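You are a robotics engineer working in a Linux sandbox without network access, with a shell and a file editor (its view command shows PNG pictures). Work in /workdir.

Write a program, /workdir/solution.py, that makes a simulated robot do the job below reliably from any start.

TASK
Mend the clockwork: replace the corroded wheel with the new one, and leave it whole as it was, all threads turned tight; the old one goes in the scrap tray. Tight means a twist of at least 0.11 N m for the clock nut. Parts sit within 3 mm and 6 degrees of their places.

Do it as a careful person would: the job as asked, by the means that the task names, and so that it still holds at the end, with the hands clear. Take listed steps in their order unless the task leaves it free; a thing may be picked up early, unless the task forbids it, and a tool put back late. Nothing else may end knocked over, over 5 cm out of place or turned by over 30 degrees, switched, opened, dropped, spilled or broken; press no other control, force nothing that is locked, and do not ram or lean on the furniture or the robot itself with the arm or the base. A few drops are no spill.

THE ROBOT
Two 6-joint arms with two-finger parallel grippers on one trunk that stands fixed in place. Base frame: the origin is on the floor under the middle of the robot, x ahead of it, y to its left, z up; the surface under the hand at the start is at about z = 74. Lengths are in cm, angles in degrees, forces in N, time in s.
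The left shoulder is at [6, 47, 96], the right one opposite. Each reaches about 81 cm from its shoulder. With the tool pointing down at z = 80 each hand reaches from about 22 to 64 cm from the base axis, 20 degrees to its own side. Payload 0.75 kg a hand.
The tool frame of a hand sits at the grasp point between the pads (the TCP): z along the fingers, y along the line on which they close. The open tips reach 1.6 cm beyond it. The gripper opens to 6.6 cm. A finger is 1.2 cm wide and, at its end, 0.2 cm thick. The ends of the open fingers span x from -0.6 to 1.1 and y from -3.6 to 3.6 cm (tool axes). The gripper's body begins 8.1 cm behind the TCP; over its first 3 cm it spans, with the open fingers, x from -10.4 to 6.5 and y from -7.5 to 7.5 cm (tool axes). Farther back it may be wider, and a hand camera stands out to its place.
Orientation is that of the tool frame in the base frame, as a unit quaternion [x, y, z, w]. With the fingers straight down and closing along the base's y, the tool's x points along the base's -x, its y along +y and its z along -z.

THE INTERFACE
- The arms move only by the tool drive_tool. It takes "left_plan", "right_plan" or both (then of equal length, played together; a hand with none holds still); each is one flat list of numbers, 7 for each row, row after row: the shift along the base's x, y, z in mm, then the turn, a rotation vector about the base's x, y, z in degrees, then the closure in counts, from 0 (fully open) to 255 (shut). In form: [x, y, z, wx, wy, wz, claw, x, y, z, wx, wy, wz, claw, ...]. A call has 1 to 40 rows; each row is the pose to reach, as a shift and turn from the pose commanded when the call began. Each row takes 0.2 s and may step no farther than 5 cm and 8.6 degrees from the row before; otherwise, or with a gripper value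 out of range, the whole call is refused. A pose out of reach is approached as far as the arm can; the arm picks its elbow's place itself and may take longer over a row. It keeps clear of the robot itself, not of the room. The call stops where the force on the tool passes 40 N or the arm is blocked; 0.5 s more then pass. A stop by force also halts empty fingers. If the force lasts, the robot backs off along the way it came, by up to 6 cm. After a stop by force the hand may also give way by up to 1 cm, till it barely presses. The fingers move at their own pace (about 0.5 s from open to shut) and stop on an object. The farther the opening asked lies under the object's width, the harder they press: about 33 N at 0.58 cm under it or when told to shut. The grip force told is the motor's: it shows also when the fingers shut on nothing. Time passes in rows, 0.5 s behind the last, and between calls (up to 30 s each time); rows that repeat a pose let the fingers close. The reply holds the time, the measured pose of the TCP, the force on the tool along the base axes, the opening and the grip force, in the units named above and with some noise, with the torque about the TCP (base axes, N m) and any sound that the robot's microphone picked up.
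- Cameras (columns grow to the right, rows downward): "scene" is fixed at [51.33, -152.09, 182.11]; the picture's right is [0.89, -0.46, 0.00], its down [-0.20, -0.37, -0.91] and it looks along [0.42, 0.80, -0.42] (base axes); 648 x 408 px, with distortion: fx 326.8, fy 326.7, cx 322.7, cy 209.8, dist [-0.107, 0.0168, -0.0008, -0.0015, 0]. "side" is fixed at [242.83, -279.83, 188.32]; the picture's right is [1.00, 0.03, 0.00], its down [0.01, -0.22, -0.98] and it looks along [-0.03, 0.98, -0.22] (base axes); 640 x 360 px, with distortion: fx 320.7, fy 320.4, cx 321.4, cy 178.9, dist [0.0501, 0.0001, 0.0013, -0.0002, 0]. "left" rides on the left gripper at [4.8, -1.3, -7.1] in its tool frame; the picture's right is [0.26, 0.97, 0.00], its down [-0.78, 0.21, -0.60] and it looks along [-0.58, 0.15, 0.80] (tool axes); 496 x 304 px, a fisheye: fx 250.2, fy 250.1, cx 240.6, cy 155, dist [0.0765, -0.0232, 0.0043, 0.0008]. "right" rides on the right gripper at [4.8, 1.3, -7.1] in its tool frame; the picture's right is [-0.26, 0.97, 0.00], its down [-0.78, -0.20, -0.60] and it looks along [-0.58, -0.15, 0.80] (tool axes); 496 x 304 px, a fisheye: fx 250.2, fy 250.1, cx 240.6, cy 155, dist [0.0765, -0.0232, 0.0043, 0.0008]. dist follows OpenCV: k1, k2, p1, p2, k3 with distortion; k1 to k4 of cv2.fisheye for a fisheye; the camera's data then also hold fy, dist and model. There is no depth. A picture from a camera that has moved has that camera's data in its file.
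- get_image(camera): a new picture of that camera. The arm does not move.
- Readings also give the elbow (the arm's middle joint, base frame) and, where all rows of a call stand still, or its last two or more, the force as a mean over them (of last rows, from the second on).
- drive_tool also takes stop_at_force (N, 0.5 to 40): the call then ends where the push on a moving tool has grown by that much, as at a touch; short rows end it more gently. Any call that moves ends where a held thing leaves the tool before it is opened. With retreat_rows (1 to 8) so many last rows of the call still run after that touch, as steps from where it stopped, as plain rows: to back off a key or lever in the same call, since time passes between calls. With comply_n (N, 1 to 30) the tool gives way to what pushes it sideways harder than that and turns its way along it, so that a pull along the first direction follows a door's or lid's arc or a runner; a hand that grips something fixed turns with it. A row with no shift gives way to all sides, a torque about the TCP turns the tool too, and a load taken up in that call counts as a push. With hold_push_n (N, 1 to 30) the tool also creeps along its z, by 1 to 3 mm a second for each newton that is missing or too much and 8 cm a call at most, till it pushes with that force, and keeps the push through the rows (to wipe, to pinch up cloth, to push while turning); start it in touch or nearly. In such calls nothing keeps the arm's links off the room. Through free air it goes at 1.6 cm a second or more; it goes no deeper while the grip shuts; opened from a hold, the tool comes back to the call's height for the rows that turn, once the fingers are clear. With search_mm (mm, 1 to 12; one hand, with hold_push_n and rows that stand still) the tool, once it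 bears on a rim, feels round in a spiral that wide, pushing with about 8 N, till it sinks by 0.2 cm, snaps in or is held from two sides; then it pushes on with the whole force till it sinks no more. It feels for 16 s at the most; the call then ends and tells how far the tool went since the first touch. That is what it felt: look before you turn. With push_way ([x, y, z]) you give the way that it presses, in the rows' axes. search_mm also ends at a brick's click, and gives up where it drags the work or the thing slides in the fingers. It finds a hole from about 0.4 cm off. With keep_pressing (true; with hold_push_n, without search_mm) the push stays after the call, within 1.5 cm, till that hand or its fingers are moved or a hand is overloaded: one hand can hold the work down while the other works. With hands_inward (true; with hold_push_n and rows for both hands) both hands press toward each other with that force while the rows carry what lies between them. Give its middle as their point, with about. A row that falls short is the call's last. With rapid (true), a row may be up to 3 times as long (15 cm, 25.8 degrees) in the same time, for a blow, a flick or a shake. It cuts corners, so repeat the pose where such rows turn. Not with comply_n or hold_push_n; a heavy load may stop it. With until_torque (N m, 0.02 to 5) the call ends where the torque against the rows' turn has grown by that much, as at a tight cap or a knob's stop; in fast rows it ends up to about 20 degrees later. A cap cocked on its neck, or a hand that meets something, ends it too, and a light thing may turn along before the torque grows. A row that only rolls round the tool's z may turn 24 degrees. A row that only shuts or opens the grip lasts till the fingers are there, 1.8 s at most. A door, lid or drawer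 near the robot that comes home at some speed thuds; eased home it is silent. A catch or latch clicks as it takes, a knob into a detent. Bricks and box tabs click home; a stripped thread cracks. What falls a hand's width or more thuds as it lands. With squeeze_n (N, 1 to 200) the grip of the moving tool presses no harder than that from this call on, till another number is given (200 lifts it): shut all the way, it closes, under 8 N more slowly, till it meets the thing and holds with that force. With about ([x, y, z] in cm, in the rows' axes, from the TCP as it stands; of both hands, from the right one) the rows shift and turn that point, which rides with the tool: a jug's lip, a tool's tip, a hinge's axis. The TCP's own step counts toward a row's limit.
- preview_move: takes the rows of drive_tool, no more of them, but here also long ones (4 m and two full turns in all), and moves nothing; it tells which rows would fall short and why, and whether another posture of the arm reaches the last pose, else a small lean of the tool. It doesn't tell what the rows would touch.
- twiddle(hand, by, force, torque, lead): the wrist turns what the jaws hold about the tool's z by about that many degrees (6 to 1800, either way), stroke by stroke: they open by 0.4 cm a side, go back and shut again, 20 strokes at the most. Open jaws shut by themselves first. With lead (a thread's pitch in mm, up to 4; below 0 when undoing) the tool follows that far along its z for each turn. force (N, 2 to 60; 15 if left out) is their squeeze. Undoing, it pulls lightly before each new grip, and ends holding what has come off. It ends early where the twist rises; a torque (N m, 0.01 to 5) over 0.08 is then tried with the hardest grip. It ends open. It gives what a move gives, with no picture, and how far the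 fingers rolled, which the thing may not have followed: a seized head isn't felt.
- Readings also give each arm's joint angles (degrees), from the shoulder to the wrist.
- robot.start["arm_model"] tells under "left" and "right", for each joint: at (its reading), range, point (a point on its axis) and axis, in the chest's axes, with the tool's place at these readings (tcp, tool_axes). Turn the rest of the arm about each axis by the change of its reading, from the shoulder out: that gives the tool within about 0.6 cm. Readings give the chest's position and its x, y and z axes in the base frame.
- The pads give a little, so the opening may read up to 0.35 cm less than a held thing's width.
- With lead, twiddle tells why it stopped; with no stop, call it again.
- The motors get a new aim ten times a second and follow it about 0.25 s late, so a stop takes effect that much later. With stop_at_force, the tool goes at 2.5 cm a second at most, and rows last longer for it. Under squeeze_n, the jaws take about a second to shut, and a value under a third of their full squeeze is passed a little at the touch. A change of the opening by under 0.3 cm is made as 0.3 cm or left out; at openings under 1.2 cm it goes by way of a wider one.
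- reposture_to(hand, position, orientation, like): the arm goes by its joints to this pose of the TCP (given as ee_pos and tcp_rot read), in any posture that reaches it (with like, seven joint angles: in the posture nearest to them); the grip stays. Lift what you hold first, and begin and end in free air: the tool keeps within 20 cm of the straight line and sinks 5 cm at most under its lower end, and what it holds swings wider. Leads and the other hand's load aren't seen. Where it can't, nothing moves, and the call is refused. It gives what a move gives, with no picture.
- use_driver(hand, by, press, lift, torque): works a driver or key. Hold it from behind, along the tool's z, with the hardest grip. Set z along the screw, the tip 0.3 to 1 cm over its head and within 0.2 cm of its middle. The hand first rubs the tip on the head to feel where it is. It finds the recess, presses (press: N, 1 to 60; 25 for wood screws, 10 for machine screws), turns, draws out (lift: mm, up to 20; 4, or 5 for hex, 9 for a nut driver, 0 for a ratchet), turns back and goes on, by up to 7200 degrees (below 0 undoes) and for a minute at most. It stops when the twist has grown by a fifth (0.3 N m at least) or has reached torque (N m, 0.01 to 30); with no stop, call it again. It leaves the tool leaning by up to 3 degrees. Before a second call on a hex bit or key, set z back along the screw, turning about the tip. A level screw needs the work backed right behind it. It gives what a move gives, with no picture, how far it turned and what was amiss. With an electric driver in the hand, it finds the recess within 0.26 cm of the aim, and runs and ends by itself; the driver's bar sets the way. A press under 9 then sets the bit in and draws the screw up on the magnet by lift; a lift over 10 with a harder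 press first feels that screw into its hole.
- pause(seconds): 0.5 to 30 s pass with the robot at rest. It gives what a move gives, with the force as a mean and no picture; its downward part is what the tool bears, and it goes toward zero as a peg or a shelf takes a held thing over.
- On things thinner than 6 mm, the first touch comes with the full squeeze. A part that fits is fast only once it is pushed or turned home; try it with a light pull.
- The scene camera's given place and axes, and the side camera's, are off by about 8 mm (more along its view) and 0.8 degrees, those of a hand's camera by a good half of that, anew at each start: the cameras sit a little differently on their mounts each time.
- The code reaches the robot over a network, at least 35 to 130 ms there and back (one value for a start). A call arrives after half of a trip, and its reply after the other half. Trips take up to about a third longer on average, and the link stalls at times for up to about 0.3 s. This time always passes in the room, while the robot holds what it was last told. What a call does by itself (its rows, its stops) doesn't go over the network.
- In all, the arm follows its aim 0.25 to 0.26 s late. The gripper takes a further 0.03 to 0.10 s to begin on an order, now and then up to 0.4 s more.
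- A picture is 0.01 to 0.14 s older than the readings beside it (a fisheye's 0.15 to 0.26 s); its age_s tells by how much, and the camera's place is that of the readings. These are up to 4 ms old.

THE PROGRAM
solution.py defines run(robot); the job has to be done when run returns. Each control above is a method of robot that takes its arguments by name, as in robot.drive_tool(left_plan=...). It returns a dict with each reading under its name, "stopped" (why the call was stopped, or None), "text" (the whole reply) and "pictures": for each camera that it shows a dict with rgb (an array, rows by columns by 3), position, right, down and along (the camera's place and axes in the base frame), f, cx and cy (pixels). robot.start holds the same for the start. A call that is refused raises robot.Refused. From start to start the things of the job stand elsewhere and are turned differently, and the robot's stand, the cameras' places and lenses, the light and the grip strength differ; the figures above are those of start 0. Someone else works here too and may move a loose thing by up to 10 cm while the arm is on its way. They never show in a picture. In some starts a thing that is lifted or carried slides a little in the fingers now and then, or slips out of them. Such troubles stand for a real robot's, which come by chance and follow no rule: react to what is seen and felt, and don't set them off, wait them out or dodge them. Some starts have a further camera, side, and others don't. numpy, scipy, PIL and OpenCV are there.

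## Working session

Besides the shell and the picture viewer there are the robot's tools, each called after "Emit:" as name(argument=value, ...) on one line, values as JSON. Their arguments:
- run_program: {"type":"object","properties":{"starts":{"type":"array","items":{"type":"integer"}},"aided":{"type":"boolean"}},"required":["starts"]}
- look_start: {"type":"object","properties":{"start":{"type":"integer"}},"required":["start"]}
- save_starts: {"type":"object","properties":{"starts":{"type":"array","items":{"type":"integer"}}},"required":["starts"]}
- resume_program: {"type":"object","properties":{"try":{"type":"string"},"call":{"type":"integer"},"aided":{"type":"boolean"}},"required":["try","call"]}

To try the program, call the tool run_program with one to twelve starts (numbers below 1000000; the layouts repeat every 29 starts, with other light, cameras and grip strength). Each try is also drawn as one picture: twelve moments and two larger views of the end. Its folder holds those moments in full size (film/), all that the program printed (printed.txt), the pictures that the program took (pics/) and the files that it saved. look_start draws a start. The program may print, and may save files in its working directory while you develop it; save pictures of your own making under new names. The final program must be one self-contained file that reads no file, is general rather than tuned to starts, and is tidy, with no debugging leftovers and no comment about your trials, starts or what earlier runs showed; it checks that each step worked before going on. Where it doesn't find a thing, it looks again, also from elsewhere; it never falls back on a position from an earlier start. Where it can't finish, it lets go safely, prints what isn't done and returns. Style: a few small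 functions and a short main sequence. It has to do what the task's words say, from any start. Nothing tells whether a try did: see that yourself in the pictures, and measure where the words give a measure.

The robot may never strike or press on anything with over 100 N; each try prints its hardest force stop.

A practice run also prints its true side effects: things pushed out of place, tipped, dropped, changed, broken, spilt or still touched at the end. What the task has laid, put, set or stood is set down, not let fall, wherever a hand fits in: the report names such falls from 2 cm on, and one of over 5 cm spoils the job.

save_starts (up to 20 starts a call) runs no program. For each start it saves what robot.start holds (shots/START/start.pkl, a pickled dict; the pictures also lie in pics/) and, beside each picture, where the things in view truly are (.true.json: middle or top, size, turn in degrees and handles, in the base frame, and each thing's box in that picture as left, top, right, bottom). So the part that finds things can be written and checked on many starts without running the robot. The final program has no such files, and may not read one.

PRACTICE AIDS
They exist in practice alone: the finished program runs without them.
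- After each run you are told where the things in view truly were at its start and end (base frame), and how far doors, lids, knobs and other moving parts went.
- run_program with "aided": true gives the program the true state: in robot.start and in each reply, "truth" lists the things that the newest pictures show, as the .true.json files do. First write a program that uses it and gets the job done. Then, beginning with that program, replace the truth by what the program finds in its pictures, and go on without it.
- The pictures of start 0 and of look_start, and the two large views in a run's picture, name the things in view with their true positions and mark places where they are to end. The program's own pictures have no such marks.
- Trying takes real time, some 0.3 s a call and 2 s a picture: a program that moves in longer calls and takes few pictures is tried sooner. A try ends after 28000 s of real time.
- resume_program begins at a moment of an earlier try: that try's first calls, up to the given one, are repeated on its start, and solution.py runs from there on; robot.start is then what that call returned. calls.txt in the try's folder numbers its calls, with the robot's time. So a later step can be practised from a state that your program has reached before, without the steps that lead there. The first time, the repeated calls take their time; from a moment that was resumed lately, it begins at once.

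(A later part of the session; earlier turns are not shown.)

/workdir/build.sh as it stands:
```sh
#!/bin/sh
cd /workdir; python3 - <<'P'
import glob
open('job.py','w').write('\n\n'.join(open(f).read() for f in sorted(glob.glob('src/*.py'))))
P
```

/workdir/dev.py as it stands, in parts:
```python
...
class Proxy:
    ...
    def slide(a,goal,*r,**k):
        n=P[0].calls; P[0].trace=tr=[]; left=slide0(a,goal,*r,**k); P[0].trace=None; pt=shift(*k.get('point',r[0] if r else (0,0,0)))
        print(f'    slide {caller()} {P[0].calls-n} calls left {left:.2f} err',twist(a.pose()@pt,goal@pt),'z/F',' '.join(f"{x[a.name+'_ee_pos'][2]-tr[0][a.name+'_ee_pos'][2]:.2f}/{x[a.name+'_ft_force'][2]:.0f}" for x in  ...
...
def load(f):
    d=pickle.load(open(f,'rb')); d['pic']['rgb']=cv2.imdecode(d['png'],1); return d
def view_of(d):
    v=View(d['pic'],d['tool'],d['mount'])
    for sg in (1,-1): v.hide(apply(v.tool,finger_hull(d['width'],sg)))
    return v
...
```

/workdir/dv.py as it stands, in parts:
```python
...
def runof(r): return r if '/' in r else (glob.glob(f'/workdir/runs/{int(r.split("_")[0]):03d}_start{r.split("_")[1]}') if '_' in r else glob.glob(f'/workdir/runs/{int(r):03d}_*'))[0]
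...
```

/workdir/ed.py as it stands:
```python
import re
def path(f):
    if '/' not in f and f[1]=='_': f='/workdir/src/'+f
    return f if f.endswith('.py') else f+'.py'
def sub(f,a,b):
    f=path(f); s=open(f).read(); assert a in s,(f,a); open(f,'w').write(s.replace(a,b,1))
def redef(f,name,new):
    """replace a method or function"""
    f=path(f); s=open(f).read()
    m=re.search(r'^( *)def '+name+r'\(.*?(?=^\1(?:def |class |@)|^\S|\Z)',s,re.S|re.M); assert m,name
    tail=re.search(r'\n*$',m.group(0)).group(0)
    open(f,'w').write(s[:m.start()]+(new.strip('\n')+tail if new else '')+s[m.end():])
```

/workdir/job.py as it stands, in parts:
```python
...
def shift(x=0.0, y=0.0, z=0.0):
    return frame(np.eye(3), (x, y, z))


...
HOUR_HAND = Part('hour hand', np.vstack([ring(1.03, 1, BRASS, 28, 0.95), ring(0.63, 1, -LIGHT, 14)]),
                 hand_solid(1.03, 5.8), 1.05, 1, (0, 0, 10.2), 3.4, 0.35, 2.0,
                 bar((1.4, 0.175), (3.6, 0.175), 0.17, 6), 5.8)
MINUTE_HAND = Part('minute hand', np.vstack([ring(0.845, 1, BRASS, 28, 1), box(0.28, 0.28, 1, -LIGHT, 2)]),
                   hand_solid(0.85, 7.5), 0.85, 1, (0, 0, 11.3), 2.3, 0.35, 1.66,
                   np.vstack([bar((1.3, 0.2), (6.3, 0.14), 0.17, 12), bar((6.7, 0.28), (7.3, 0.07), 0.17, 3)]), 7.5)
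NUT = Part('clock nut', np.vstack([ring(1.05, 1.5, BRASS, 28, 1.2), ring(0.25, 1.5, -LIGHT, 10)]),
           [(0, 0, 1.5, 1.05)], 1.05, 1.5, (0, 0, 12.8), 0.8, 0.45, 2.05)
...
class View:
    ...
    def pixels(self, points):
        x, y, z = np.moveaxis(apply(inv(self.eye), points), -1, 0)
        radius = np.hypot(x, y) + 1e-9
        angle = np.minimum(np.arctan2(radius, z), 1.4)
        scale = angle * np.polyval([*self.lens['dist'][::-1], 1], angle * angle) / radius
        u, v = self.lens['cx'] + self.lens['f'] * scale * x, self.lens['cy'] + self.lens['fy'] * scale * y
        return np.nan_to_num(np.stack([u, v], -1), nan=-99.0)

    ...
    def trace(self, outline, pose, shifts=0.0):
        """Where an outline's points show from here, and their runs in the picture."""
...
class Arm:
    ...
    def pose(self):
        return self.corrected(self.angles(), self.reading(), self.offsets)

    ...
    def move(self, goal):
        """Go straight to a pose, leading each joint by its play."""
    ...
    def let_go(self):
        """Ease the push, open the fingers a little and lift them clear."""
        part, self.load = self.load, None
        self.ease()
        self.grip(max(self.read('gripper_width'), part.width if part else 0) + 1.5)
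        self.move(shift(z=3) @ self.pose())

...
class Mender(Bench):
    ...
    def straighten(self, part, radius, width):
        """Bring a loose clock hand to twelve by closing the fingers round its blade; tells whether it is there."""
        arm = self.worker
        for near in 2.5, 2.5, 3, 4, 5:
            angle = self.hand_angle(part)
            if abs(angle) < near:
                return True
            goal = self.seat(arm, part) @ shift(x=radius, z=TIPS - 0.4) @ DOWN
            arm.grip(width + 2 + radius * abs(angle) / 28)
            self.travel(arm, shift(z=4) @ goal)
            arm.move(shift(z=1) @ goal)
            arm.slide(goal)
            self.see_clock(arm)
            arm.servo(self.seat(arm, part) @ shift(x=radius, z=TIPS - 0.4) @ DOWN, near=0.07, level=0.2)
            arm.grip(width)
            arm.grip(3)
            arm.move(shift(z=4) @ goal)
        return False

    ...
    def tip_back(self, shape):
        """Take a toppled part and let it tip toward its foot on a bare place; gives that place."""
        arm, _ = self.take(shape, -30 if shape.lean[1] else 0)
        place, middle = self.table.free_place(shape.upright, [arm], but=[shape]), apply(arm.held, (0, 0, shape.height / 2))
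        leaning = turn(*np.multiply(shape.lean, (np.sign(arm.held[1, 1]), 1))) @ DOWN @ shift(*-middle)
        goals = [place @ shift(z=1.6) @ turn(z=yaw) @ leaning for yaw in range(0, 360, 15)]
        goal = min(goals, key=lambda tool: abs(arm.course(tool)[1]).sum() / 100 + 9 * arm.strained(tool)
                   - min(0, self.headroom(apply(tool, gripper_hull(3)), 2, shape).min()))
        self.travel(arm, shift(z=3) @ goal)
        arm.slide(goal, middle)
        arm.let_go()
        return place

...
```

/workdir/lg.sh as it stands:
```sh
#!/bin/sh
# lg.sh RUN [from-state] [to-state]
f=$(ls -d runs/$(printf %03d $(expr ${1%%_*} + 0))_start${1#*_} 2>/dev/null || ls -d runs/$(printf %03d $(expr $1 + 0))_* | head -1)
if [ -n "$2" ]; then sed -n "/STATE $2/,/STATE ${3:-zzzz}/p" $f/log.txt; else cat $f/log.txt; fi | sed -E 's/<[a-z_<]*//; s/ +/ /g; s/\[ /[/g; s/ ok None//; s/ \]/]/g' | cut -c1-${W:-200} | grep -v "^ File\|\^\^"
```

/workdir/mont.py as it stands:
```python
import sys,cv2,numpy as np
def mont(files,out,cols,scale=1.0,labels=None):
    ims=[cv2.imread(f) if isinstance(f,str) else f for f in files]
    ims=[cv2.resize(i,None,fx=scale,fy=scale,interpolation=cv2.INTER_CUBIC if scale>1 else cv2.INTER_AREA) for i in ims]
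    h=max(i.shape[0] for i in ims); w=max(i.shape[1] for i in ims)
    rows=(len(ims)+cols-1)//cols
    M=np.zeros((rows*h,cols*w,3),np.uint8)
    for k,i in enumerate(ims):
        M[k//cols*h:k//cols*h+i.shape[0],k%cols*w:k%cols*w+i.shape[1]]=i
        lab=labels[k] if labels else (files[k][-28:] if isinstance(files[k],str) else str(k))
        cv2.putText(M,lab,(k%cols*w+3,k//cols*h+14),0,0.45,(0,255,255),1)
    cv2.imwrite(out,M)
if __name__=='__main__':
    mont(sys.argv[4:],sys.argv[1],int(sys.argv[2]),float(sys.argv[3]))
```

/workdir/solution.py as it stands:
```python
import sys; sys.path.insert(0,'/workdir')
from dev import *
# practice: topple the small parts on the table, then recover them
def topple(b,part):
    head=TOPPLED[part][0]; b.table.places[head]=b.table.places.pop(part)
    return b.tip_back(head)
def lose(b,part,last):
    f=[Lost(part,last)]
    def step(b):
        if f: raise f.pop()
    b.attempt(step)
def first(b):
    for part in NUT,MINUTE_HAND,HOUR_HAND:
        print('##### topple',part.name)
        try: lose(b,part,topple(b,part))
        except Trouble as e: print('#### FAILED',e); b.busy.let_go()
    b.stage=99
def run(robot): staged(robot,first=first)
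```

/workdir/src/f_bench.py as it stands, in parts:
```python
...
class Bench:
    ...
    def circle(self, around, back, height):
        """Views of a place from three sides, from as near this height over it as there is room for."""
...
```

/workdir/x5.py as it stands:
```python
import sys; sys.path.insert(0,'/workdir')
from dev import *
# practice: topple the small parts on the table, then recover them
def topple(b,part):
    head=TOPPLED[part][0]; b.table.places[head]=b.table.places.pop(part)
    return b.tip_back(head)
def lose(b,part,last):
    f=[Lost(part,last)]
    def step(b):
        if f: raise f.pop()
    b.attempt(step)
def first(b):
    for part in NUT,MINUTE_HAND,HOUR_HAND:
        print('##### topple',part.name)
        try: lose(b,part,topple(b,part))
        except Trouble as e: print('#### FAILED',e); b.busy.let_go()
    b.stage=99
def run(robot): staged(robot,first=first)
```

```bash
cd /workdir && cat tr.py; python3 tr.py 55_78 10 22; python3 tr.py 55_78 84 130 | cut -c1-220
```

```text
"""tr.py RUN from to [arm]"""
import sys,pickle
from dv import runof,np
def trace(run):
    out=[]
    try:
        with open(f'{runof(run)}/trace.pkl','rb') as f:
            while True: out.append(pickle.load(f))
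    except EOFError: pass
    return out
if __name__=='__main__':
    arm='right'
    for n,k,kw,who,rep,slack in trace(sys.argv[1]):
        arm='left' if 'left_plan' in kw else 'right' if 'right_plan' in kw else arm
        if int(sys.argv[2])<=n<=int(sys.argv[3]) and k!='get_image':
            p=np.reshape(kw.get(arm+'_plan',[0]*7),(-1,7))
            print(n,who[:26],arm[0],len(p),np.round(p[-1],1).tolist(),'->',rep[arm+'_ee_pos'],rep[arm+'_joint angles'] if 'j' in sys.argv else '','F',rep[arm+'_ft_force'],'T',rep[arm+'_wrist_torque'],'w',rep[arm+'_gripper_width'],rep[arm+'_grip_force'],(rep['stopped'] or '')[:30])
10 drive<nudge<slide r 1 [-2.0, 0.7, -3.9, -0.0, 0.0, -0.0, 114.0] -> [42.77, -53.39, 76.0]  F [2.0, -1.0, 0.8] T [-0.02, 0.07, 0.02] w 3.47 0.1 
11 drive<nudge<slide r 1 [-2.8, -3.8, -3.9, 0.1, -0.0, 0.1, 114.0] -> [42.62, -53.33, 75.73]  F [1.7, -1.1, 1.0] T [0.0, 0.07, -0.05] w 3.47 0.1 
12 drive<nudge<slide r 1 [-0.6, -1.0, -2.1, 0.1, -0.0, 0.2, 114.0] -> [42.54, -53.32, 75.55]  F [0.7, 0.1, 0.5] T [0.08, 0.05, -0.08] w 3.47 0.0 
13 drive<grip<grab r 3 [0.0, 0.0, 0.0, 0.0, 0.0, 0.0, 255.0] -> [42.46, -53.39, 75.45]  F [-0.5, 0.0, 1.3] T [-0.02, 0.0, -0.09] w 2.02 33.1 
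14 drive<move<take r 4 [9.5, 2.7, 59.2, -1.0, -2.0, -0.0, 255.0] -> [42.75, -53.28, 80.28]  F [0.8, -0.2, -3.1] T [0.01, -0.07, 0.06] w 0.0 25.9 stopped in row 4 (right hand):
15 drive<nudge<ease r 1 [-0.1, -0.2, 1.0, -0.0, 0.0, -0.0, 255.0] -> [42.71, -53.28, 80.29]  F [-1.1, 0.3, -0.1] T [-0.03, -0.09, -0.01] w 0.0 26.2 
16 drive<grip<let_go r 3 [0.0, 0.0, 0.0, 0.0, 0.0, 0.0, 198.0] -> [42.74, -53.29, 80.27]  F [-0.4, 0.5, -0.1] T [-0.07, -0.08, 0.02] w 1.5 0.0 
17 drive<move<let_go r 3 [7.0, -1.3, 42.2, -0.3, -2.3, 0.2, 198.0] -> [43.04, -53.31, 83.84]  F [-0.9, 0.4, -3.3] T [-0.02, -0.05, 0.01] w 1.5 0.0 
18 drive<move<travel r 6 [-5.7, 1.0, 110.5, 0.1, 0.1, 0.3, 198.0] -> [42.79, -53.29, 94.83]  F [0.4, 0.1, -2.7] T [-0.01, -0.04, 0.04] w 1.5 0.1 
19 drive<move<travel r 9 [64.5, 214.0, -5.3, -0.3, 2.3, 33.2, 198.0] -> [49.41, -31.98, 94.65]  F [-7.1, -2.7, -1.1] T [-0.01, -0.07, -0.03] w 1.5 0.1 
20 drive<move<travel r 7 [1.2, 0.1, -158.3, -0.3, 0.6, -0.1, 198.0] -> [49.72, -32.03, 79.58]  F [-0.8, -0.6, 1.7] T [0.0, 0.02, -0.06] w 1.5 0.0 
22 drive<grip<take r 3 [0.0, 0.0, 0.0, 0.0, 0.0, 0.0, 129.0] -> [49.74, -32.02, 79.46]  F [-1.5, -0.5, 0.9] T [-0.04, -0.08, -0.01] w 3.3 0.2 
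84 drive<move<travel r 15 [0.3, 0.1, -11.3, 4.1, 5.1, -89.2, 0.0] -> [47.62, -30.66, 95.04]  F [-4.4, -0.8, -1.2] T [0.05, -0.04, 0.06] w 6.54 0.0 
85 drive<move<travel r 5 [-3.2, 0.1, -99.9, 0.4, -0.1, -0.7, 0.0] -> [47.69, -30.48, 85.54]  F [0.3, 0.4, 0.8] T [-0.03, 0.03, 0.06] w 6.54 0.1 
86 drive<grip<circle r 3 [0.0, 0.0, 0.0, 0.0, 0.0, 0.0, 0.0] -> [47.69, -30.48, 85.54]  F [1.1, 0.3, 2.0] T [-0.05, 0.06, 0.11] w 6.54 0.0 
88 drive<move<travel r 5 [1.3, 1.2, 112.2, 0.9, -1.8, 0.4, 0.0] -> [47.65, -30.48, 95.14]  F [0.4, 0.8, -2.5] T [0.08, 0.0, 0.04] w 6.54 0.0 
89 drive<move<travel r 15 [-3.3, 2.5, 0.9, 5.3, 4.7, -88.7, 0.0] -> [47.25, -30.65, 95.69]  F [-0.4, -0.5, -0.4] T [-0.03, -0.02, 0.07] w 6.54 0.1 
90 drive<move<travel r 7 [3.6, -4.6, -169.3, -0.4, 1.7, -1.7, 0.0] -> [47.57, -30.65, 79.68]  F [-0.1, 0.6, 1.8] T [0.02, 0.06, 0.05] w 6.54 0.1 
91 drive<grip<circle r 3 [0.0, 0.0, 0.0, 0.0, 0.0, 0.0, 0.0] -> [47.57, -30.65, 79.68]  F [0.2, -0.3, 1.3] T [0.03, 0.07, 0.01] w 6.54 0.0 
93 drive<move<travel r 7 [0.2, 1.2, 169.8, 0.9, -1.7, 0.6, 0.0] -> [47.62, -30.5, 95.14]  F [-0.2, -0.8, -2.7] T [0.04, -0.07, 0.04] w 6.54 0.1 
94 drive<move<travel r 22 [2.0, -0.8, -11.3, -7.3, -5.0, 135.1, 0.0] -> [47.77, -30.68, 95.21]  F [-1.2, 0.4, 0.4] T [-0.01, 0.09, -0.06] w 6.54 0.0 
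95 drive<move<travel r 7 [-2.2, 5.4, -149.7, 0.3, 0.1, -1.1, 0.0] -> [47.91, -30.57, 80.67]  F [1.0, 0.0, 0.4] T [-0.04, 0.05, 0.11] w 6.54 0.0 
97 drive<grip<take r 3 [0.0, 0.0, 0.0, 0.0, 0.0, 0.0, 154.0] -> [47.9, -30.52, 80.62]  F [0.9, 0.1, 2.2] T [-0.04, 0.08, 0.01] w 2.66 0.1 
98 drive<move<servo r 3 [1.4, 0.3, -30.9, -0.6, 0.1, -0.0, 154.0] -> [47.88, -30.61, 77.59]  F [0.0, -0.7, 1.7] T [0.01, 0.06, 0.04] w 2.66 0.0 
99 drive<nudge<slide r 1 [4.7, 3.0, 0.4, 0.0, 0.0, -0.0, 154.0] -> [47.83, -30.46, 77.33]  F [-3.5, -2.4, 0.6] T [0.06, -0.03, 0.02] w 2.66 0.0 
100 drive<nudge<slide r 1 [3.1, -4.5, -2.5, -0.0, -0.0, 0.1, 154.0] -> [48.06, -30.38, 77.13]  F [-3.9, -0.5, 0.9] T [0.05, -0.02, -0.06] w 2.66 0.1 
101 drive<nudge<slide r 1 [-4.4, -2.1, -2.0, -0.0, -0.0, 0.1, 154.0] -> [48.0, -30.42, 76.92]  F [2.0, 2.1, 0.8] T [-0.02, 0.05, -0.07] w 2.66 0.0 
102 drive<nudge<slide r 1 [-1.9, -1.1, -5.2, -0.0, -0.0, 0.1, 154.0] -> [47.97, -30.43, 76.7]  F [2.1, 0.7, 1.6] T [0.02, 0.04, -0.04] w 2.66 0.0 
103 drive<nudge<slide r 1 [-0.7, -0.6, -3.0, 0.0, 0.0, -0.0, 154.0] -> [47.89, -30.53, 76.51]  F [0.4, 0.4, 1.2] T [0.02, -0.02, -0.07] w 2.66 0.0 
104 drive<nudge<slide r 1 [4.8, 2.0, 2.1, 0.0, 0.0, -0.7, 154.0] -> [47.89, -30.61, 76.35]  F [-3.8, -2.0, 1.0] T [0.05, -0.05, 0.04] w 2.66 0.1 
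105 drive<grip<grab r 3 [0.0, 0.0, 0.0, 0.0, 0.0, 0.0, 255.0] -> [47.93, -30.59, 76.35]  F [-3.5, -1.5, 1.1] T [-0.03, -0.04, 0.04] w 0.93 33.4 
106 drive<move<take r 4 [0.2, 7.2, 58.0, 1.1, -1.7, 0.5, 255.0] -> [48.04, -30.33, 81.39]  F [4.5, 1.2, -2.7] T [0.0, -0.05, 0.05] w 0.93 32.6 
107 drive<move<travel r 3 [-7.2, -2.9, -23.8, -0.8, 2.0, -0.0, 255.0] -> [47.63, -30.48, 80.19]  F [-0.9, 0.1, 1.3] T [-0.01, 0.04, 0.03] w 0.93 33.1 
108 drive<move<travel r 24 [4.0, -27.1, 5.0, -49.4, 22.5, -137.3, 255.0] -> [47.69, -32.69, 80.15]  F [-7.1, -1.9, 0.9] T [0.03, -0.08, 0.04] w 0.93 33.0 
109 drive<move<travel r 3 [-0.3, -2.2, 0.0, -7.8, 4.3, -8.6, 255.0] -> [47.83, -32.94, 80.21]  F [-8.0, -2.0, 1.6] T [0.04, -0.06, 0.06] w 0.93 33.3 
110 drive<move<travel r 3 [-6.1, -2.1, -11.0, 0.7, 0.9, 0.6, 255.0] -> [47.36, -33.08, 79.26]  F [2.4, 0.8, 0.7] T [-0.07, 0.06, -0.03] w 0.93 32.6 
111 drive<nudge<slide r 1 [3.8, 1.0, -0.4, -0.0, 0.0, -0.0, 255.0] -> [47.47, -33.02, 79.03]  F [-7.1, -2.1, 1.3] T [0.01, -0.07, 0.02] w 0.93 32.6 
112 drive<nudge<slide r 1 [-1.8, -1.2, -2.7, -0.0, 0.0, -0.0, 255.0] -> [47.57, -32.97, 78.98]  F [1.2, 0.1, 1.1] T [-0.02, 0.09, -0.01] w 0.93 33.7 
113 drive<nudge<slide r 1 [-1.7, -1.0, 1.9, -0.0, 0.0, -0.0, 255.0] -> [47.17, -33.06, 78.52]  F [5.9, 1.2, -1.6] T [-0.03, 0.08, -0.04] w 0.93 32.9 
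114 drive<nudge<slide r 1 [5.8, 1.2, -0.4, -0.0, 0.0, -0.0, 255.0] -> [47.7, -33.01, 78.96]  F [-8.2, -1.6, 1.3] T [-0.02, -0.09, 0.02] w 0.93 33.0 
115 drive<nudge<slide r 1 [-2.2, 0.3, 2.2, -0.7, 0.0, -0.7, 255.0] -> [47.51, -33.03, 78.68]  F [5.9, 1.7, -1.9] T [0.07, 0.0, 0.07] w 0.93 32.8 
116 drive<nudge<slide r 1 [-0.2, -1.1, -2.6, 0.5, -0.0, 0.5, 255.0] -> [47.53, -33.11, 78.66]  F [4.3, 1.4, -1.4] T [-0.01, 0.05, 0.02] w 0.93 32.9 
117 drive<nudge<slide r 1 [-1.5, 3.7, -2.4, 0.5, -0.0, 0.5, 255.0] -> [47.58, -33.08, 78.45]  F [4.1, 0.4, 0.7] T [-0.06, 0.07, -0.02] w 0.93 32.9 
118 drive<nudge<slide r 1 [-1.4, 1.6, -2.2, 0.2, -0.0, 0.2, 255.0] -> [47.39, -33.11, 78.09]  F [5.4, 1.5, -0.8] T [-0.09, 0.08, -0.03] w 0.93 32.9 
119 drive<nudge<slide r 1 [3.5, 1.4, -0.6, 0.5, -0.0, 0.5, 255.0] -> [47.71, -33.0, 78.38]  F [-8.1, -2.5, 2.2] T [-0.08, -0.1, -0.05] w 0.93 32.5 
120 drive<nudge<slide r 1 [-1.6, -2.7, 1.8, -0.0, 0.0, -0.0, 255.0] -> [47.43, -33.03, 77.88]  F [6.5, 0.9, -2.0] T [-0.04, 0.06, -0.01] w 0.93 33.1 
121 drive<nudge<slide r 1 [3.4, 0.3, -0.4, -0.4, 0.0, -0.3, 255.0] -> [47.71, -33.01, 78.38]  F [-7.7, -0.7, 0.4] T [-0.04, -0.07, -0.01] w 0.93 32.4 
122 drive<nudge<slide r 1 [-4.9, -1.3, -4.8, -1.1, 0.1, -1.1, 255.0] -> [47.3, -33.11, 77.55]  F [6.4, 0.8, -2.4] T [0.08, 0.03, 0.01] w 0.93 33.3 
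123 drive<nudge<slide r 1 [4.0, 3.8, -0.3, 1.3, -0.1, 1.2, 255.0] -> [47.84, -32.98, 78.03]  F [-8.8, -2.2, 0.4] T [-0.07, -0.12, -0.07] w 0.93 32.2 
124 drive<nudge<slide r 1 [-1.8, -2.0, 4.5, -0.1, 0.0, -0.1, 255.0] -> [47.57, -33.01, 77.86]  F [3.3, 1.0, -1.8] T [0.02, -0.04, -0.05] w 0.93 32.6 
125 drive<nudge<slide r 1 [-0.6, -1.4, -2.5, -0.0, 0.0, -0.0, 255.0] -> [47.53, -33.06, 77.89]  F [-1.6, -0.2, -0.8] T [-0.03, 0.03, -0.08] w 0.93 33.2 
126 drive<nudge<slide r 1 [2.0, 3.4, -0.8, -0.2, 0.0, -0.2, 255.0] -> [47.83, -32.94, 78.14]  F [-8.4, -1.8, 1.4] T [-0.02, -0.06, 0.03] w 0.93 32.6 
127 drive<nudge<slide r 1 [-1.3, -3.9, 4.2, -0.5, 0.0, -0.5, 255.0] -> [47.43, -33.05, 77.69]  F [8.2, 1.7, -2.5] T [0.05, 0.07, -0.01] w 0.93 33.4 
128 drive<nudge<slide r 1 [2.9, 2.3, -0.3, 0.8, -0.0, 0.8, 255.0] -> [47.72, -33.02, 78.1]  F [-5.8, -1.8, 1.0] T [-0.06, -0.1, -0.02] w 0.93 32.8 
129 drive<nudge<slide r 1 [-5.3, -0.0, -4.8, -0.0, 0.0, -0.0, 255.0] -> [47.26, -33.08, 77.21]  F [8.1, 1.7, -2.1] T [-0.03, 0.06, -0.01] w 0.93 33.5 
130 drive<nudge<slide r 1 [5.4, 0.1, -0.4, -0.0, 0.0, -0.0, 255.0] -> [47.84, -32.97, 77.98]  F [-7.7, -2.2, 1.4] T [0.01, -0.04, 0.0] w 0.93 33.3 
```

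View /workdir/runs/055_start78/film.png

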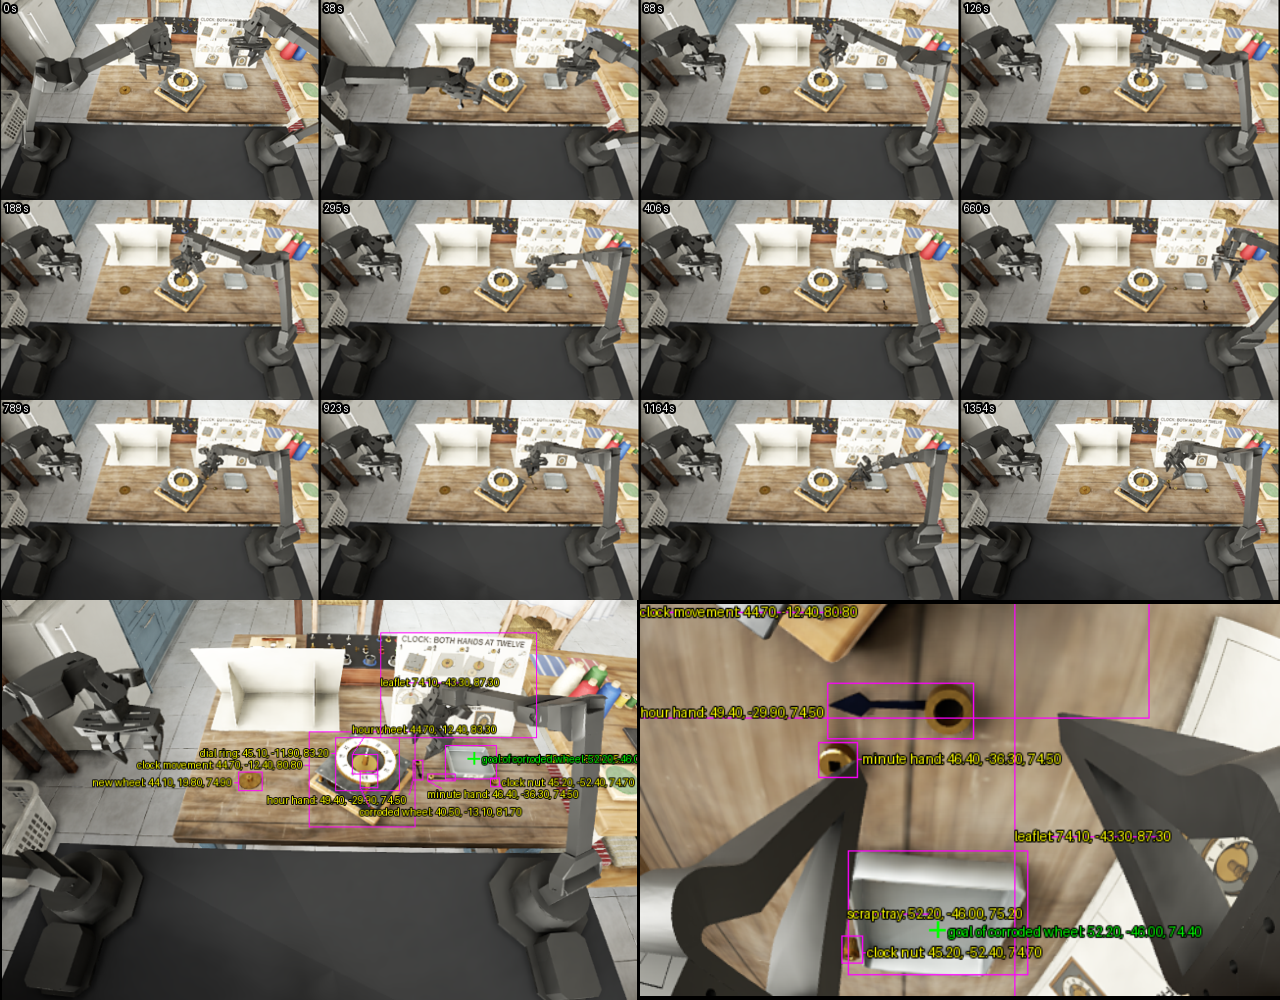

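```bash
cd /workdir && python3 - <<'E'
from ed import *
sub('d_arm','''open the fingers a little and lift them clear."""''','''open the fingers a little and draw them clear."""''')
sub('d_arm',"self.move(shift(z=3) @ self.pose())","self.move(self.pose() @ shift(z=-3))")
sub('g_work',"place @ shift(z=1.6) @","place @ shift(z=1.3) @")
sub('g_work',"        arm.slide(goal, middle)\n","        arm.move(shift(z=1) @ goal)\n        arm.move(goal)\n")
sub('x5.py',"    return b.tip_back(head)","    try: return b.tip_back(head)\n    except Lost as e: return e.pose")
sub('x5.py',"for part in NUT,MINUTE_HAND,HOUR_HAND:","for part in NUT,HOUR_HAND,NUT,MINUTE_HAND,HOUR_HAND:")
E
./build.sh; cp x5.py solution.py
```

```text
(no output)
```

Emit:
resume_program(try="054_start78", call=269, aided=true)

```text
start 78: the program ran to its end; ended at 1954 s after 711 calls; force stops 0; side effects: none; picture: runs/056_start78/film.png
truly, at the start (base frame, cm): clock movement middle [44.7, -12.4, 80.8], turned -36.0 degrees; hour wheel middle [44.7, -12.4, 83.3], turned -36.0 degrees; new wheel middle [44.1, 19.8, 74.9], turned 92.0 degrees; dial ring middle [45.1, -11.9, 83.2], turned -36.0 degrees; minute hand middle [46.7, -9.8, 85.8], turned -36.0 degrees; hour hand middle [46.1, -10.6, 84.7], turned -36.0 degrees; clock nut middle [44.7, -12.4, 87.1], turned -36.0 degrees; corroded wheel middle [40.5, -13.1, 81.7], turned -36.0 degrees; scrap tray top [52.0, -46.0, 74.4], turned -90.0 degrees; scrap tray middle [52.0, -46.0, 75.2], turned -90.0 degrees
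truly, at the end (base frame, cm): clock movement middle [44.7, -12.4, 80.8], turned -36.0 degrees; hour wheel middle [33.5, -34.2, 75.8], turned -54.0 degrees; new wheel middle [44.1, 19.8, 74.9], turned 92.0 degrees; dial ring middle [33.9, -34.8, 74.4], turned -133.0 degrees; minute hand middle [49.8, -32.2, 74.5], turned -72.0 degrees; hour hand middle [35.8, -49.0, 74.5], turned -128.0 degrees; clock nut middle [42.2, -54.0, 75.0], turned -175.0 degrees; corroded wheel middle [40.5, -13.1, 81.7], turned -36.0 degrees; scrap tray top [52.0, -46.0, 74.4], turned -90.0 degrees; scrap tray middle [52.0, -46.0, 75.2], turned -90.0 degrees; leaflet middle [74.1, -43.3, 87.3], turned -88.0 degrees
truly, parts that move: wool winder cone turns from 0 (shut) to 360 (open) degrees: 0 at the start, 0 to 0 on the way, 0 at the end
.56,  0.89,  1.5 , -0.2 , -0.13,  0.  ,  0.  ,  1.  , -1.15,  1.2 ],
       [-0.74,  0.74,  1.5 , -0.17, -0.17,  0.  ,  0.  ,  1.  , -1.15,  1.2 ],
       [-0.89,  0.56,  1.5 , -0.13, -0.2 ,  0.  ,  0.  ,  1.  , -1.15,  1.2 ],
       [-0.99,  0.35,  1.5 , -0.08, -0.22,  0.  ,  0.  ,  1.  , -1.15,  1.2 ],
       [-1.04,  0.12,  1.5 , -0.03, -0.24,  0.  ,  0.  ,  1.  , -1.15,  1.2 ],
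       [-1.04, -0.12,  1.5 ,  0.03, -0.24,  0.  ,  0.  ,  1.  , -1.15,  1.2 ],
       [-0.99, -0.35,  1.5 ,  0.08, -0.22,  0.  ,  0.  ,  1.  , -1.15,  1.2 ],
       [-0.89, -0.56,  1.5 ,  0.13, -0.2 ,  0.  ,  0.  ,  1.  , -1.15,  1.2 ],
       [-0.74, -0.74,  1.5 ,  0.17, -0.17,  0.  ,  0.  ,  1.  , -1.15,  1.2 ],
       [-0.56, -0.89,  1.5 ,  0.2 , -0.13,  0.  ,  0.  ,  1.  , -1.15,  1.2 ],
       [-0.35, -0.99,  1.5 ,  0.22, -0.08,  0.  ,  0.  ,  1.  , -1.15,  1.2 ],
       [-0.12, -1.04,  1.5 ,  0.24, -0.03,  0.  ,  0.  ,  1.  , -1.15,  1.2 ],
       [ 0.12, -1.04,  1.5 ,  0.24,  0.03,  0.  ,  0.  ,  1.  , -1.15,  1.2 ],
       [ 0.35, -0.99,  1.5 ,  0.22,  0.08,  0.  ,  0.  ,  1.  , -1.15,  1.2 ],
       [ 0.56, -0.89,  1.5 ,  0.2 ,  0.13,  0.  ,  0.  ,  1.  , -1.15,  1.2 ],
       [ 0.74, -0.74,  1.5 ,  0.17,  0.17,  0.  ,  0.  ,  1.  , -1.15,  1.2 ],
       [ 0.89, -0.56,  1.5 ,  0.13,  0.2 ,  0.  ,  0.  ,  1.  , -1.15,  1.2 ],
       [ 0.99, -0.35,  1.5 ,  0.08,  0.22,  0.  ,  0.  ,  1.  , -1.15,  1.2 ],
       [ 1.04, -0.12,  1.5 ,  0.03,  0.24,  0.  ,  0.  ,  1.  , -1.15,  1.2 ],
       [ 0.24,  0.08,  1.5 , -0.05,  0.15,  0.  , -0.33, -0.33, -0.33,  0.  ],
       [ 0.15,  0.2 ,  1.5 , -0.13,  0.1 ,  0.  , -0.33, -0.33, -0.33,  0.  ],
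       [ 0.  ,  0.25,  1.5 , -0.16,  0.  ,  0.  , -0.33, -0.33, -0.33,  0.  ],
       [-0.15,  0.2 ,  1.5 , -0.13, -0.1 ,  0.  , -0.33, -0.33, -0.33,  0.  ],
       [-0.24,  0.08,  1.5 , -0.05, -0.15,  0.  , -0.33, -0.33, -0.33,  0.  ],
       [-0.24, -0.08,  1.5 ,  0.05, -0.15,  0.  , -0.33, -0.33, -0.33,  0.  ],
       [-0.15, -0.2 ,  1.5 ,  0.13, -0.1 ,  0.  , -0.33, -0.33, -0.33,  0.  ],
       [-0.  , -0.25,  1.5 ,  0.16, -0.  ,  0.  , -0.33, -0.33, -0.33,  0.  ],
       [ 0.15, -0.2 ,  1.5 ,  0.13,  0.1 ,  0.  , -0.33, -0.33, -0.33,  0.  ],
       [ 0.24, -0.08,  1.5 ,  0.05,  0.15,  0.  , -0.33, -0.33, -0.33,  0.  ]]), solid=[(0, 0, 1.5, 1.05)], radius=1.05, height=1.5, seat=(0, 0, 12.8), entry=0.8, tips=0.45, width=2.05, marks=None, blade=0.0, upright=None, lean=(0, 0))) lost ['clock nut', 'hour hand'] calls 711 pics 117 real 1782
```

```bash
cd /workdir && cat > sl.sh <<'E'
#!/bin/sh
# short log
W=170 ./lg.sh "$@" | grep -v "servo\|\] fit\|\] search\|slide \|roll \|GAP\|truth clock movement\|truth corroded\|truth scrap" | sed -E 's/ z \[[0-9., ]*\]//; s/ F \[.*//'
E
chmod +x sl.sh; ./sl.sh 56_78
```

```text
resumed /workdir/runs/054_start78/state_strip_dial_ring.pkl
##### topple clock nut
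 truth hour wheel [44.7, -12.4, 83.3] yaw 54 tilt 0
 truth new wheel [44.1, 19.8, 74.9] yaw 182 tilt 0
 truth dial ring [45.1, -11.9, 83.2] yaw 54 tilt 0
 truth minute hand [49.8, -32.2, 74.5] yaw 18 tilt 0
 truth hour hand [35.6, -48.3, 74.5] yaw -6 tilt 0
 truth clock nut [41.5, -53.1, 74.7] yaw 21 tilt 0
 HOLD right clock nut#0 hits 0 cost 3.8 turned 0 usual True tilt 30
 grip grab 2.0 33.0 N at [42.11 -53.41 75.65]
=== STATE lost1_clock_nut t=395.2 calls 26
 >> drive_tool right hand out of reach, approached as far as the arm can: row 5 (row 5: joint 5 at its end (1 is at the shoulder); short by 1.2 cm and 0.0 degrees)
 truth clock nut [42.2, -54.0, 75.0] yaw -85 tilt 90
 [1] HUNT clock nut#1 0.41 [41.59 -53.82 74.53] yaw -112 tilt 4 (17s) truth [42.2, -54.0, 75.0] yaw -85 tilt 90
 [4] HUNT clock nut#1 0.27 [41.74 -53.97 74.16] yaw -169 tilt 6 (2s) truth [42.2, -54.0, 75.0] yaw -85 tilt 90
 [7] HUNT clock nut#0 0.13 [50.53 -4.06 80.45] yaw -0 tilt 2 (10s) truth None
 [10] HUNT clock nut#1 0.12 [41.94 -13.94 81.25] yaw 71 tilt 2 (12s) truth [42.2, -54.0, 75.0] yaw -85 tilt 90
 [13] HUNT clock nut 0.21 [43.3 -5.99 85.38] yaw -0 tilt 12 (14s) truth [42.2, -54.0, 75.0] yaw -85 tilt 90
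 [16] HUNT clock nut 0.02 [42.74 -4.88 83.59] yaw -0 tilt 3 (1s) truth None
 [19] HUNT clock nut#0 0.17 [46.07 -33.01 75.56] yaw 0 tilt 8 (14s) truth [42.2, -54.0, 75.0] yaw -85 tilt 90
 [22] HUNT clock nut#0 0.18 [43.7 19.62 75.75] yaw 1 tilt 11 (15s) truth [42.2, -54.0, 75.0] yaw -85 tilt 90
 [25] HUNT clock nut 0.13 [43.46 19.74 76.76] yaw 0 tilt 3 (2s) truth [42.2, -54.0, 75.0] yaw -85 tilt 90
 [28] HUNT clock nut#1 0.43 [41.71 -53.83 74.02] yaw -142 tilt 5 (16s) truth [42.2, -54.0, 75.0] yaw -85 tilt 90
 [31] HUNT clock nut#1 0.23 [41.72 -53.98 74.22] yaw -172 tilt 8 (2s) truth [42.2, -54.0, 75.0] yaw -85 tilt 90
 [34] HUNT clock nut#1 0.15 [45.97 -8.52 85.94] yaw 161 tilt 4 (11s) truth None
 grip grab 2.98 33.4 N at [39.25 -16.75 83.87]
 truth dial ring [33.9, -34.8, 74.4] yaw -43 tilt 0
 HOLD right dial ring hits 0 cost 0.0 turned 0 usual True tilt 0
 grip grab 1.47 33.1 N at [44.28 -12.04 84.88]
 truth hour wheel [33.5, -34.2, 75.8] yaw 36 tilt 0
 HOLD right hour wheel hits 0 cost 0.1 turned 0 usual True tilt 0
 [41] HUNT clock nut#1 0.31 [41.71 -53.94 73.73] yaw -159 tilt 8 (16s) truth [42.2, -54.0, 75.0] yaw -85 tilt 90
 [44] HUNT clock nut#1 0.22 [41.48 -53.68 74.63] yaw -149 tilt 15 (2s) truth [42.2, -54.0, 75.0] yaw -85 tilt 90
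 [47] HUNT clock nut#1 0.11 [43.75 -24.84 79.55] yaw -88 tilt 8 (11s) truth None
 [50] HUNT clock nut 0.18 [38.05 -24. 83.8] yaw -0 tilt 3 (13s) truth [42.2, -54.0, 75.0] yaw -85 tilt 90
 [53] HUNT clock nut#1 0.07 [39.2 -22.23 76.75] yaw -63 tilt 1 (2s) truth [42.2, -54.0, 75.0] yaw -85 tilt 90
 [56] HUNT clock nut#1 0.24 [40.89 1.13 79.04] yaw -100 tilt 4 (15s) truth [42.2, -54.0, 75.0] yaw -85 tilt 90
 [59] HUNT clock nut#1 0.06 [40.57 0.37 78.82] yaw -56 tilt 3 (2s) truth [42.2, -54.0, 75.0] yaw -85 tilt 90
 [62] HUNT clock nut#0 0.10 [33.58 -32.85 78.6] yaw -0 tilt 6 (14s) truth [42.2, -54.0, 75.0] yaw -85 tilt 90
 [65] HUNT clock nut#1 0.17 [41.27 19.33 73.7] yaw 86 tilt 5 (16s) truth [42.2, -54.0, 75.0] yaw -85 tilt 90
 [68] HUNT clock nut#1 0.45 [41.64 -53.64 74.22] yaw -119 tilt 8 (16s) truth [42.2, -54.0, 75.0] yaw -85 tilt 90
 [71] HUNT clock nut#1 0.26 [41.75 -54.04 74.16] yaw -172 tilt 8 (2s) truth [42.2, -54.0, 75.0] yaw -85 tilt 90
 [74] HUNT clock nut#0 0.09 [42.25 -13.24 81.42] yaw 0 tilt 1 (13s) truth None
#### FAILED the clock nut was not found
##### topple hour hand
 HOLD right hour hand#0 hits 0 cost 3.8 turned 0 usual True tilt 30
 grip grab 1.98 33.3 N at [34.06 -48.09 75.31]
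=== STATE lost2_hour_hand t=1374.9 calls 513
 truth hour hand [33.9, -44.5, 75.2] yaw 181 tilt 90
 [78] HUNT hour hand#1 0.13 [36.68 -38.41 85.76] yaw -153 tilt 7 (27s) truth [33.9, -44.5, 75.2] yaw 181 tilt 90
 [81] HUNT hour hand#2 0.23 [37.88 -20.7 81.89] yaw -40 tilt 2 (22s) truth [33.9, -44.5, 75.2] yaw 181 tilt 90
 [84] HUNT hour hand#1 0.08 [36.53 -19.99 77.2] yaw -26 tilt 5 (6s) truth [33.9, -44.5, 75.2] yaw 181 tilt 90
 [87] HUNT hour hand#2 0.16 [36.67 -19.45 80.88] yaw 145 tilt 4 (29s) truth [33.9, -44.5, 75.2] yaw 181 tilt 90
 [90] HUNT hour hand#2 0.27 [39.38 -0.93 76.5] yaw -138 tilt 7 (31s) truth [33.9, -44.5, 75.2] yaw 181 tilt 90
 [93] HUNT hour hand#1 0.12 [40.01 0.26 79.17] yaw -123 tilt 11 (7s) truth [33.9, -44.5, 75.2] yaw 181 tilt 90
 [96] HUNT hour hand#0 0.15 [45.22 -21.29 85.78] yaw -127 tilt 14 (32s) truth [33.9, -44.5, 75.2] yaw 181 tilt 90
 [99] HUNT hour hand#1 0.11 [36.17 5.25 83.58] yaw -132 tilt 6 (38s) truth [33.9, -44.5, 75.2] yaw 181 tilt 90
 [102] HUNT hour hand#1 0.47 [33.49 -46.63 74.17] yaw 89 tilt 4 (33s) truth [33.9, -44.5, 75.2] yaw 181 tilt 90
 [105] HUNT hour hand#1 0.63 [33.41 -46.66 74.43] yaw 90 tilt 5 (6s) truth [33.9, -44.5, 75.2] yaw 181 tilt 90
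 HOLD right hour hand#1 hits 0 cost 1.5 turned 0 usual True tilt 0
 grip grab 0.94 32.7 N at [33.37 -46.38 76.22]
 truth hour hand [35.8, -49.0, 74.5] yaw -38 tilt 0
 [109] HUNT hour hand 0.74 [33.5 -47.6 74.12] yaw -38 tilt 2 (33s) truth [35.8, -49.0, 74.5] yaw -38 tilt 0
 [112] HUNT hour hand 0.81 [33.42 -47.57 74.19] yaw -38 tilt 1 (7s) truth [35.8, -49.0, 74.5] yaw -38 tilt 0
##### topple clock nut
Traceback (most recent call last):
KeyError: Part(name='clock nut', outline=array([[1.04, 0.12, 1.5 , -0.03, 0.24, 0. , 0. , 1. , -1.15, 1.2],
 [0.99, 0.35, 1.5 , -0.08, 0.22, 0. , 0. , 1. , -1.15, 1.2],
 [0.89, 0.56, 1.5 , -0.13, 0.2 , 0. , 0. , 1. , -1.15, 1.2],
 [0.74, 0.74, 1.5 , -0.17, 0.17, 0. , 0. , 1. , -1.15, 1.2],
 [0.56, 0.89, 1.5 , -0.2 , 0.13, 0. , 0. , 1. , -1.15, 1.2],
 [0.35, 0.99, 1.5 , -0.22, 0.08, 0. , 0. , 1. , -1.15, 1.2],
 [0.12, 1.04, 1.5 , -0.24, 0.03, 0. , 0. , 1. , -1.15, 1.2],
 [-0.12, 1.04, 1.5 , -0.24, -0.03, 0. , 0. , 1. , -1.15, 1.2],
 [-0.35, 0.99, 1.5 , -0.22, -0.08, 0. , 0. , 1. , -1.15, 1.2],
 [-0.56, 0.89, 1.5 , -0.2 , -0.13, 0. , 0. , 1. , -1.15, 1.2],
 [-0.74, 0.74, 1.5 , -0.17, -0.17, 0. , 0. , 1. , -1.15, 1.2],
 [-0.89, 0.56, 1.5 , -0.13, -0.2 , 0. , 0. , 1. , -1.15, 1.2],
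 [-0.99, 0.35, 1.5 , -0.08, -0.22, 0. , 0. , 1. , -1.15, 1.2],
 [-1.04, 0.12, 1.5 , -0.03, -0.24, 0. , 0. , 1. , -1.15, 1.2],
 [-1.04, -0.12, 1.5 , 0.03, -0.24, 0. , 0. , 1. , -1.15, 1.2],
 [-0.99, -0.35, 1.5 , 0.08, -0.22, 0. , 0. , 1. , -1.15, 1.2],
 [-0.89, -0.56, 1.5 , 0.13, -0.2 , 0. , 0. , 1. , -1.15, 1.2],
 [-0.74, -0.74, 1.5 , 0.17, -0.17, 0. , 0. , 1. , -1.15, 1.2],
 [-0.56, -0.89, 1.5 , 0.2 , -0.13, 0. , 0. , 1. , -1.15, 1.2],
 [-0.35, -0.99, 1.5 , 0.22, -0.08, 0. , 0. , 1. , -1.15, 1.2],
 [-0.12, -1.04, 1.5 , 0.24, -0.03, 0. , 0. , 1. , -1.15, 1.2],
 [0.12, -1.04, 1.5 , 0.24, 0.03, 0. , 0. , 1. , -1.15, 1.2],
 [0.35, -0.99, 1.5 , 0.22, 0.08, 0. , 0. , 1. , -1.15, 1.2],
 [0.56, -0.89, 1.5 , 0.2 , 0.13, 0. , 0. , 1. , -1.15, 1.2],
 [0.74, -0.74, 1.5 , 0.17, 0.17, 0. , 0. , 1. , -1.15, 1.2],
 [0.89, -0.56, 1.5 , 0.13, 0.2 , 0. , 0. , 1. , -1.15, 1.2],
 [0.99, -0.35, 1.5 , 0.08, 0.22, 0. , 0. , 1. , -1.15, 1.2],
 [1.04, -0.12, 1.5 , 0.03, 0.24, 0. , 0. , 1. , -1.15, 1.2],
 [0.24, 0.08, 1.5 , -0.05, 0.15, 0. , -0.33, -0.33, -0.33, 0.],
 [0.15, 0.2 , 1.5 , -0.13, 0.1 , 0. , -0.33, -0.33, -0.33, 0.],
 [0. , 0.25, 1.5 , -0.16, 0. , 0. , -0.33, -0.33, -0.33, 0.],
 [-0.15, 0.2 , 1.5 , -0.13, -0.1 , 0. , -0.33, -0.33, -0.33, 0.],
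 [-0.24, 0.08, 1.5 , -0.05, -0.15, 0. , -0.33, -0.33, -0.33, 0.],
 [-0.24, -0.08, 1.5 , 0.05, -0.15, 0. , -0.33, -0.33, -0.33, 0.],
 [-0.15, -0.2 , 1.5 , 0.13, -0.1 , 0. , -0.33, -0.33, -0.33, 0.],
 [-0. , -0.25, 1.5 , 0.16, -0. , 0. , -0.33, -0.33, -0.33, 0.],
 [0.15, -0.2 , 1.5 , 0.13, 0.1 , 0. , -0.33, -0.33, -0.33, 0.],
 [0.24, -0.08, 1.5 , 0.05, 0.15, 0. , -0.33, -0.33, -0.33, 0.]]), solid=[(0, 0, 1.5, 1.05)], radius=1.05, height=1.5, seat=(0, 0, 12.8), entry=0.8, tips=0.45, width=2.05,
```

```bash
cd /workdir && echo "Part.__repr__=label" >> dev.py && cat > hz.py <<'E'
"""hz.py RUN n... : crops round the true place of the hunted part"""
import sys,pickle
from dv import *
def hunts(run):
    out={}
    try:
        with open(f'{run}/hunts.pkl','rb') as f:
            while True: h=pickle.load(f); out[h[0]]=h
    except (EOFError,FileNotFoundError): pass
    return out
def crop(d,c,half,size=300,over=None):
    v=view_of(d); p=v.pixels(np.array(c,float)); r=max(12,half*250/norm(v.eye[:3,3]-c)); sc=size/(2*r)
    M=np.array([[sc,0,size/2-p[0]*sc],[0,sc,size/2-p[1]*sc]]); im=cv2.warpAffine(d['pic']['rgb'][...,::-1],M,(size,size),flags=cv2.INTER_CUBIC)
    for o,T,col in over or ():
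        for q in v.trace(o,T)[1]: cv2.circle(im,tuple(int(x) for x in M@[*q,1]),2,col,-1)
    return im
if __name__=='__main__':
    run=runof(sys.argv[1]); H=hunts(run); ims=[];labs=[]
    for n in map(int,sys.argv[3:]):
        S=[load(f'{run}/snap_{k:03d}.pkl') for k in range(n,n+3)]; name=H[n][1].name; t=[s['truth'][name] for s in S if name in s['truth']][0]; print(n,H[n][2],t['centre'])
        for k,s in enumerate(S): ims.append(crop(s,t['centre'],float(sys.argv[2]),250)); labs.append(str(n+k))
    mont(ims,'/workdir/v/m1.png',6,1,labs)
E
python3 hz.py 56_78 2.5 1 4 28 31 44 68 78 102
```

```text
1 (array([ 41., -53.]), 14) [42.2, -54.0, 75.0]
4 (array([ 41.59, -53.82,  74.53]), 2) [42.2, -54.0, 75.0]
28 (array([ 34.05, -44.23]), 14) [42.2, -54.0, 75.0]
31 (array([ 41.71, -53.83,  74.02]), 2) [42.2, -54.0, 75.0]
44 (array([ 41.71, -53.94,  73.73]), 2) [42.2, -54.0, 75.0]
68 (array([ 34.04, -44.24]), 14) [42.2, -54.0, 75.0]
78 (array([ 33., -48.]), 14) [33.9, -44.5, 75.2]
102 (array([ 34.04, -44.24]), 14) [33.9, -44.5, 75.2]
```

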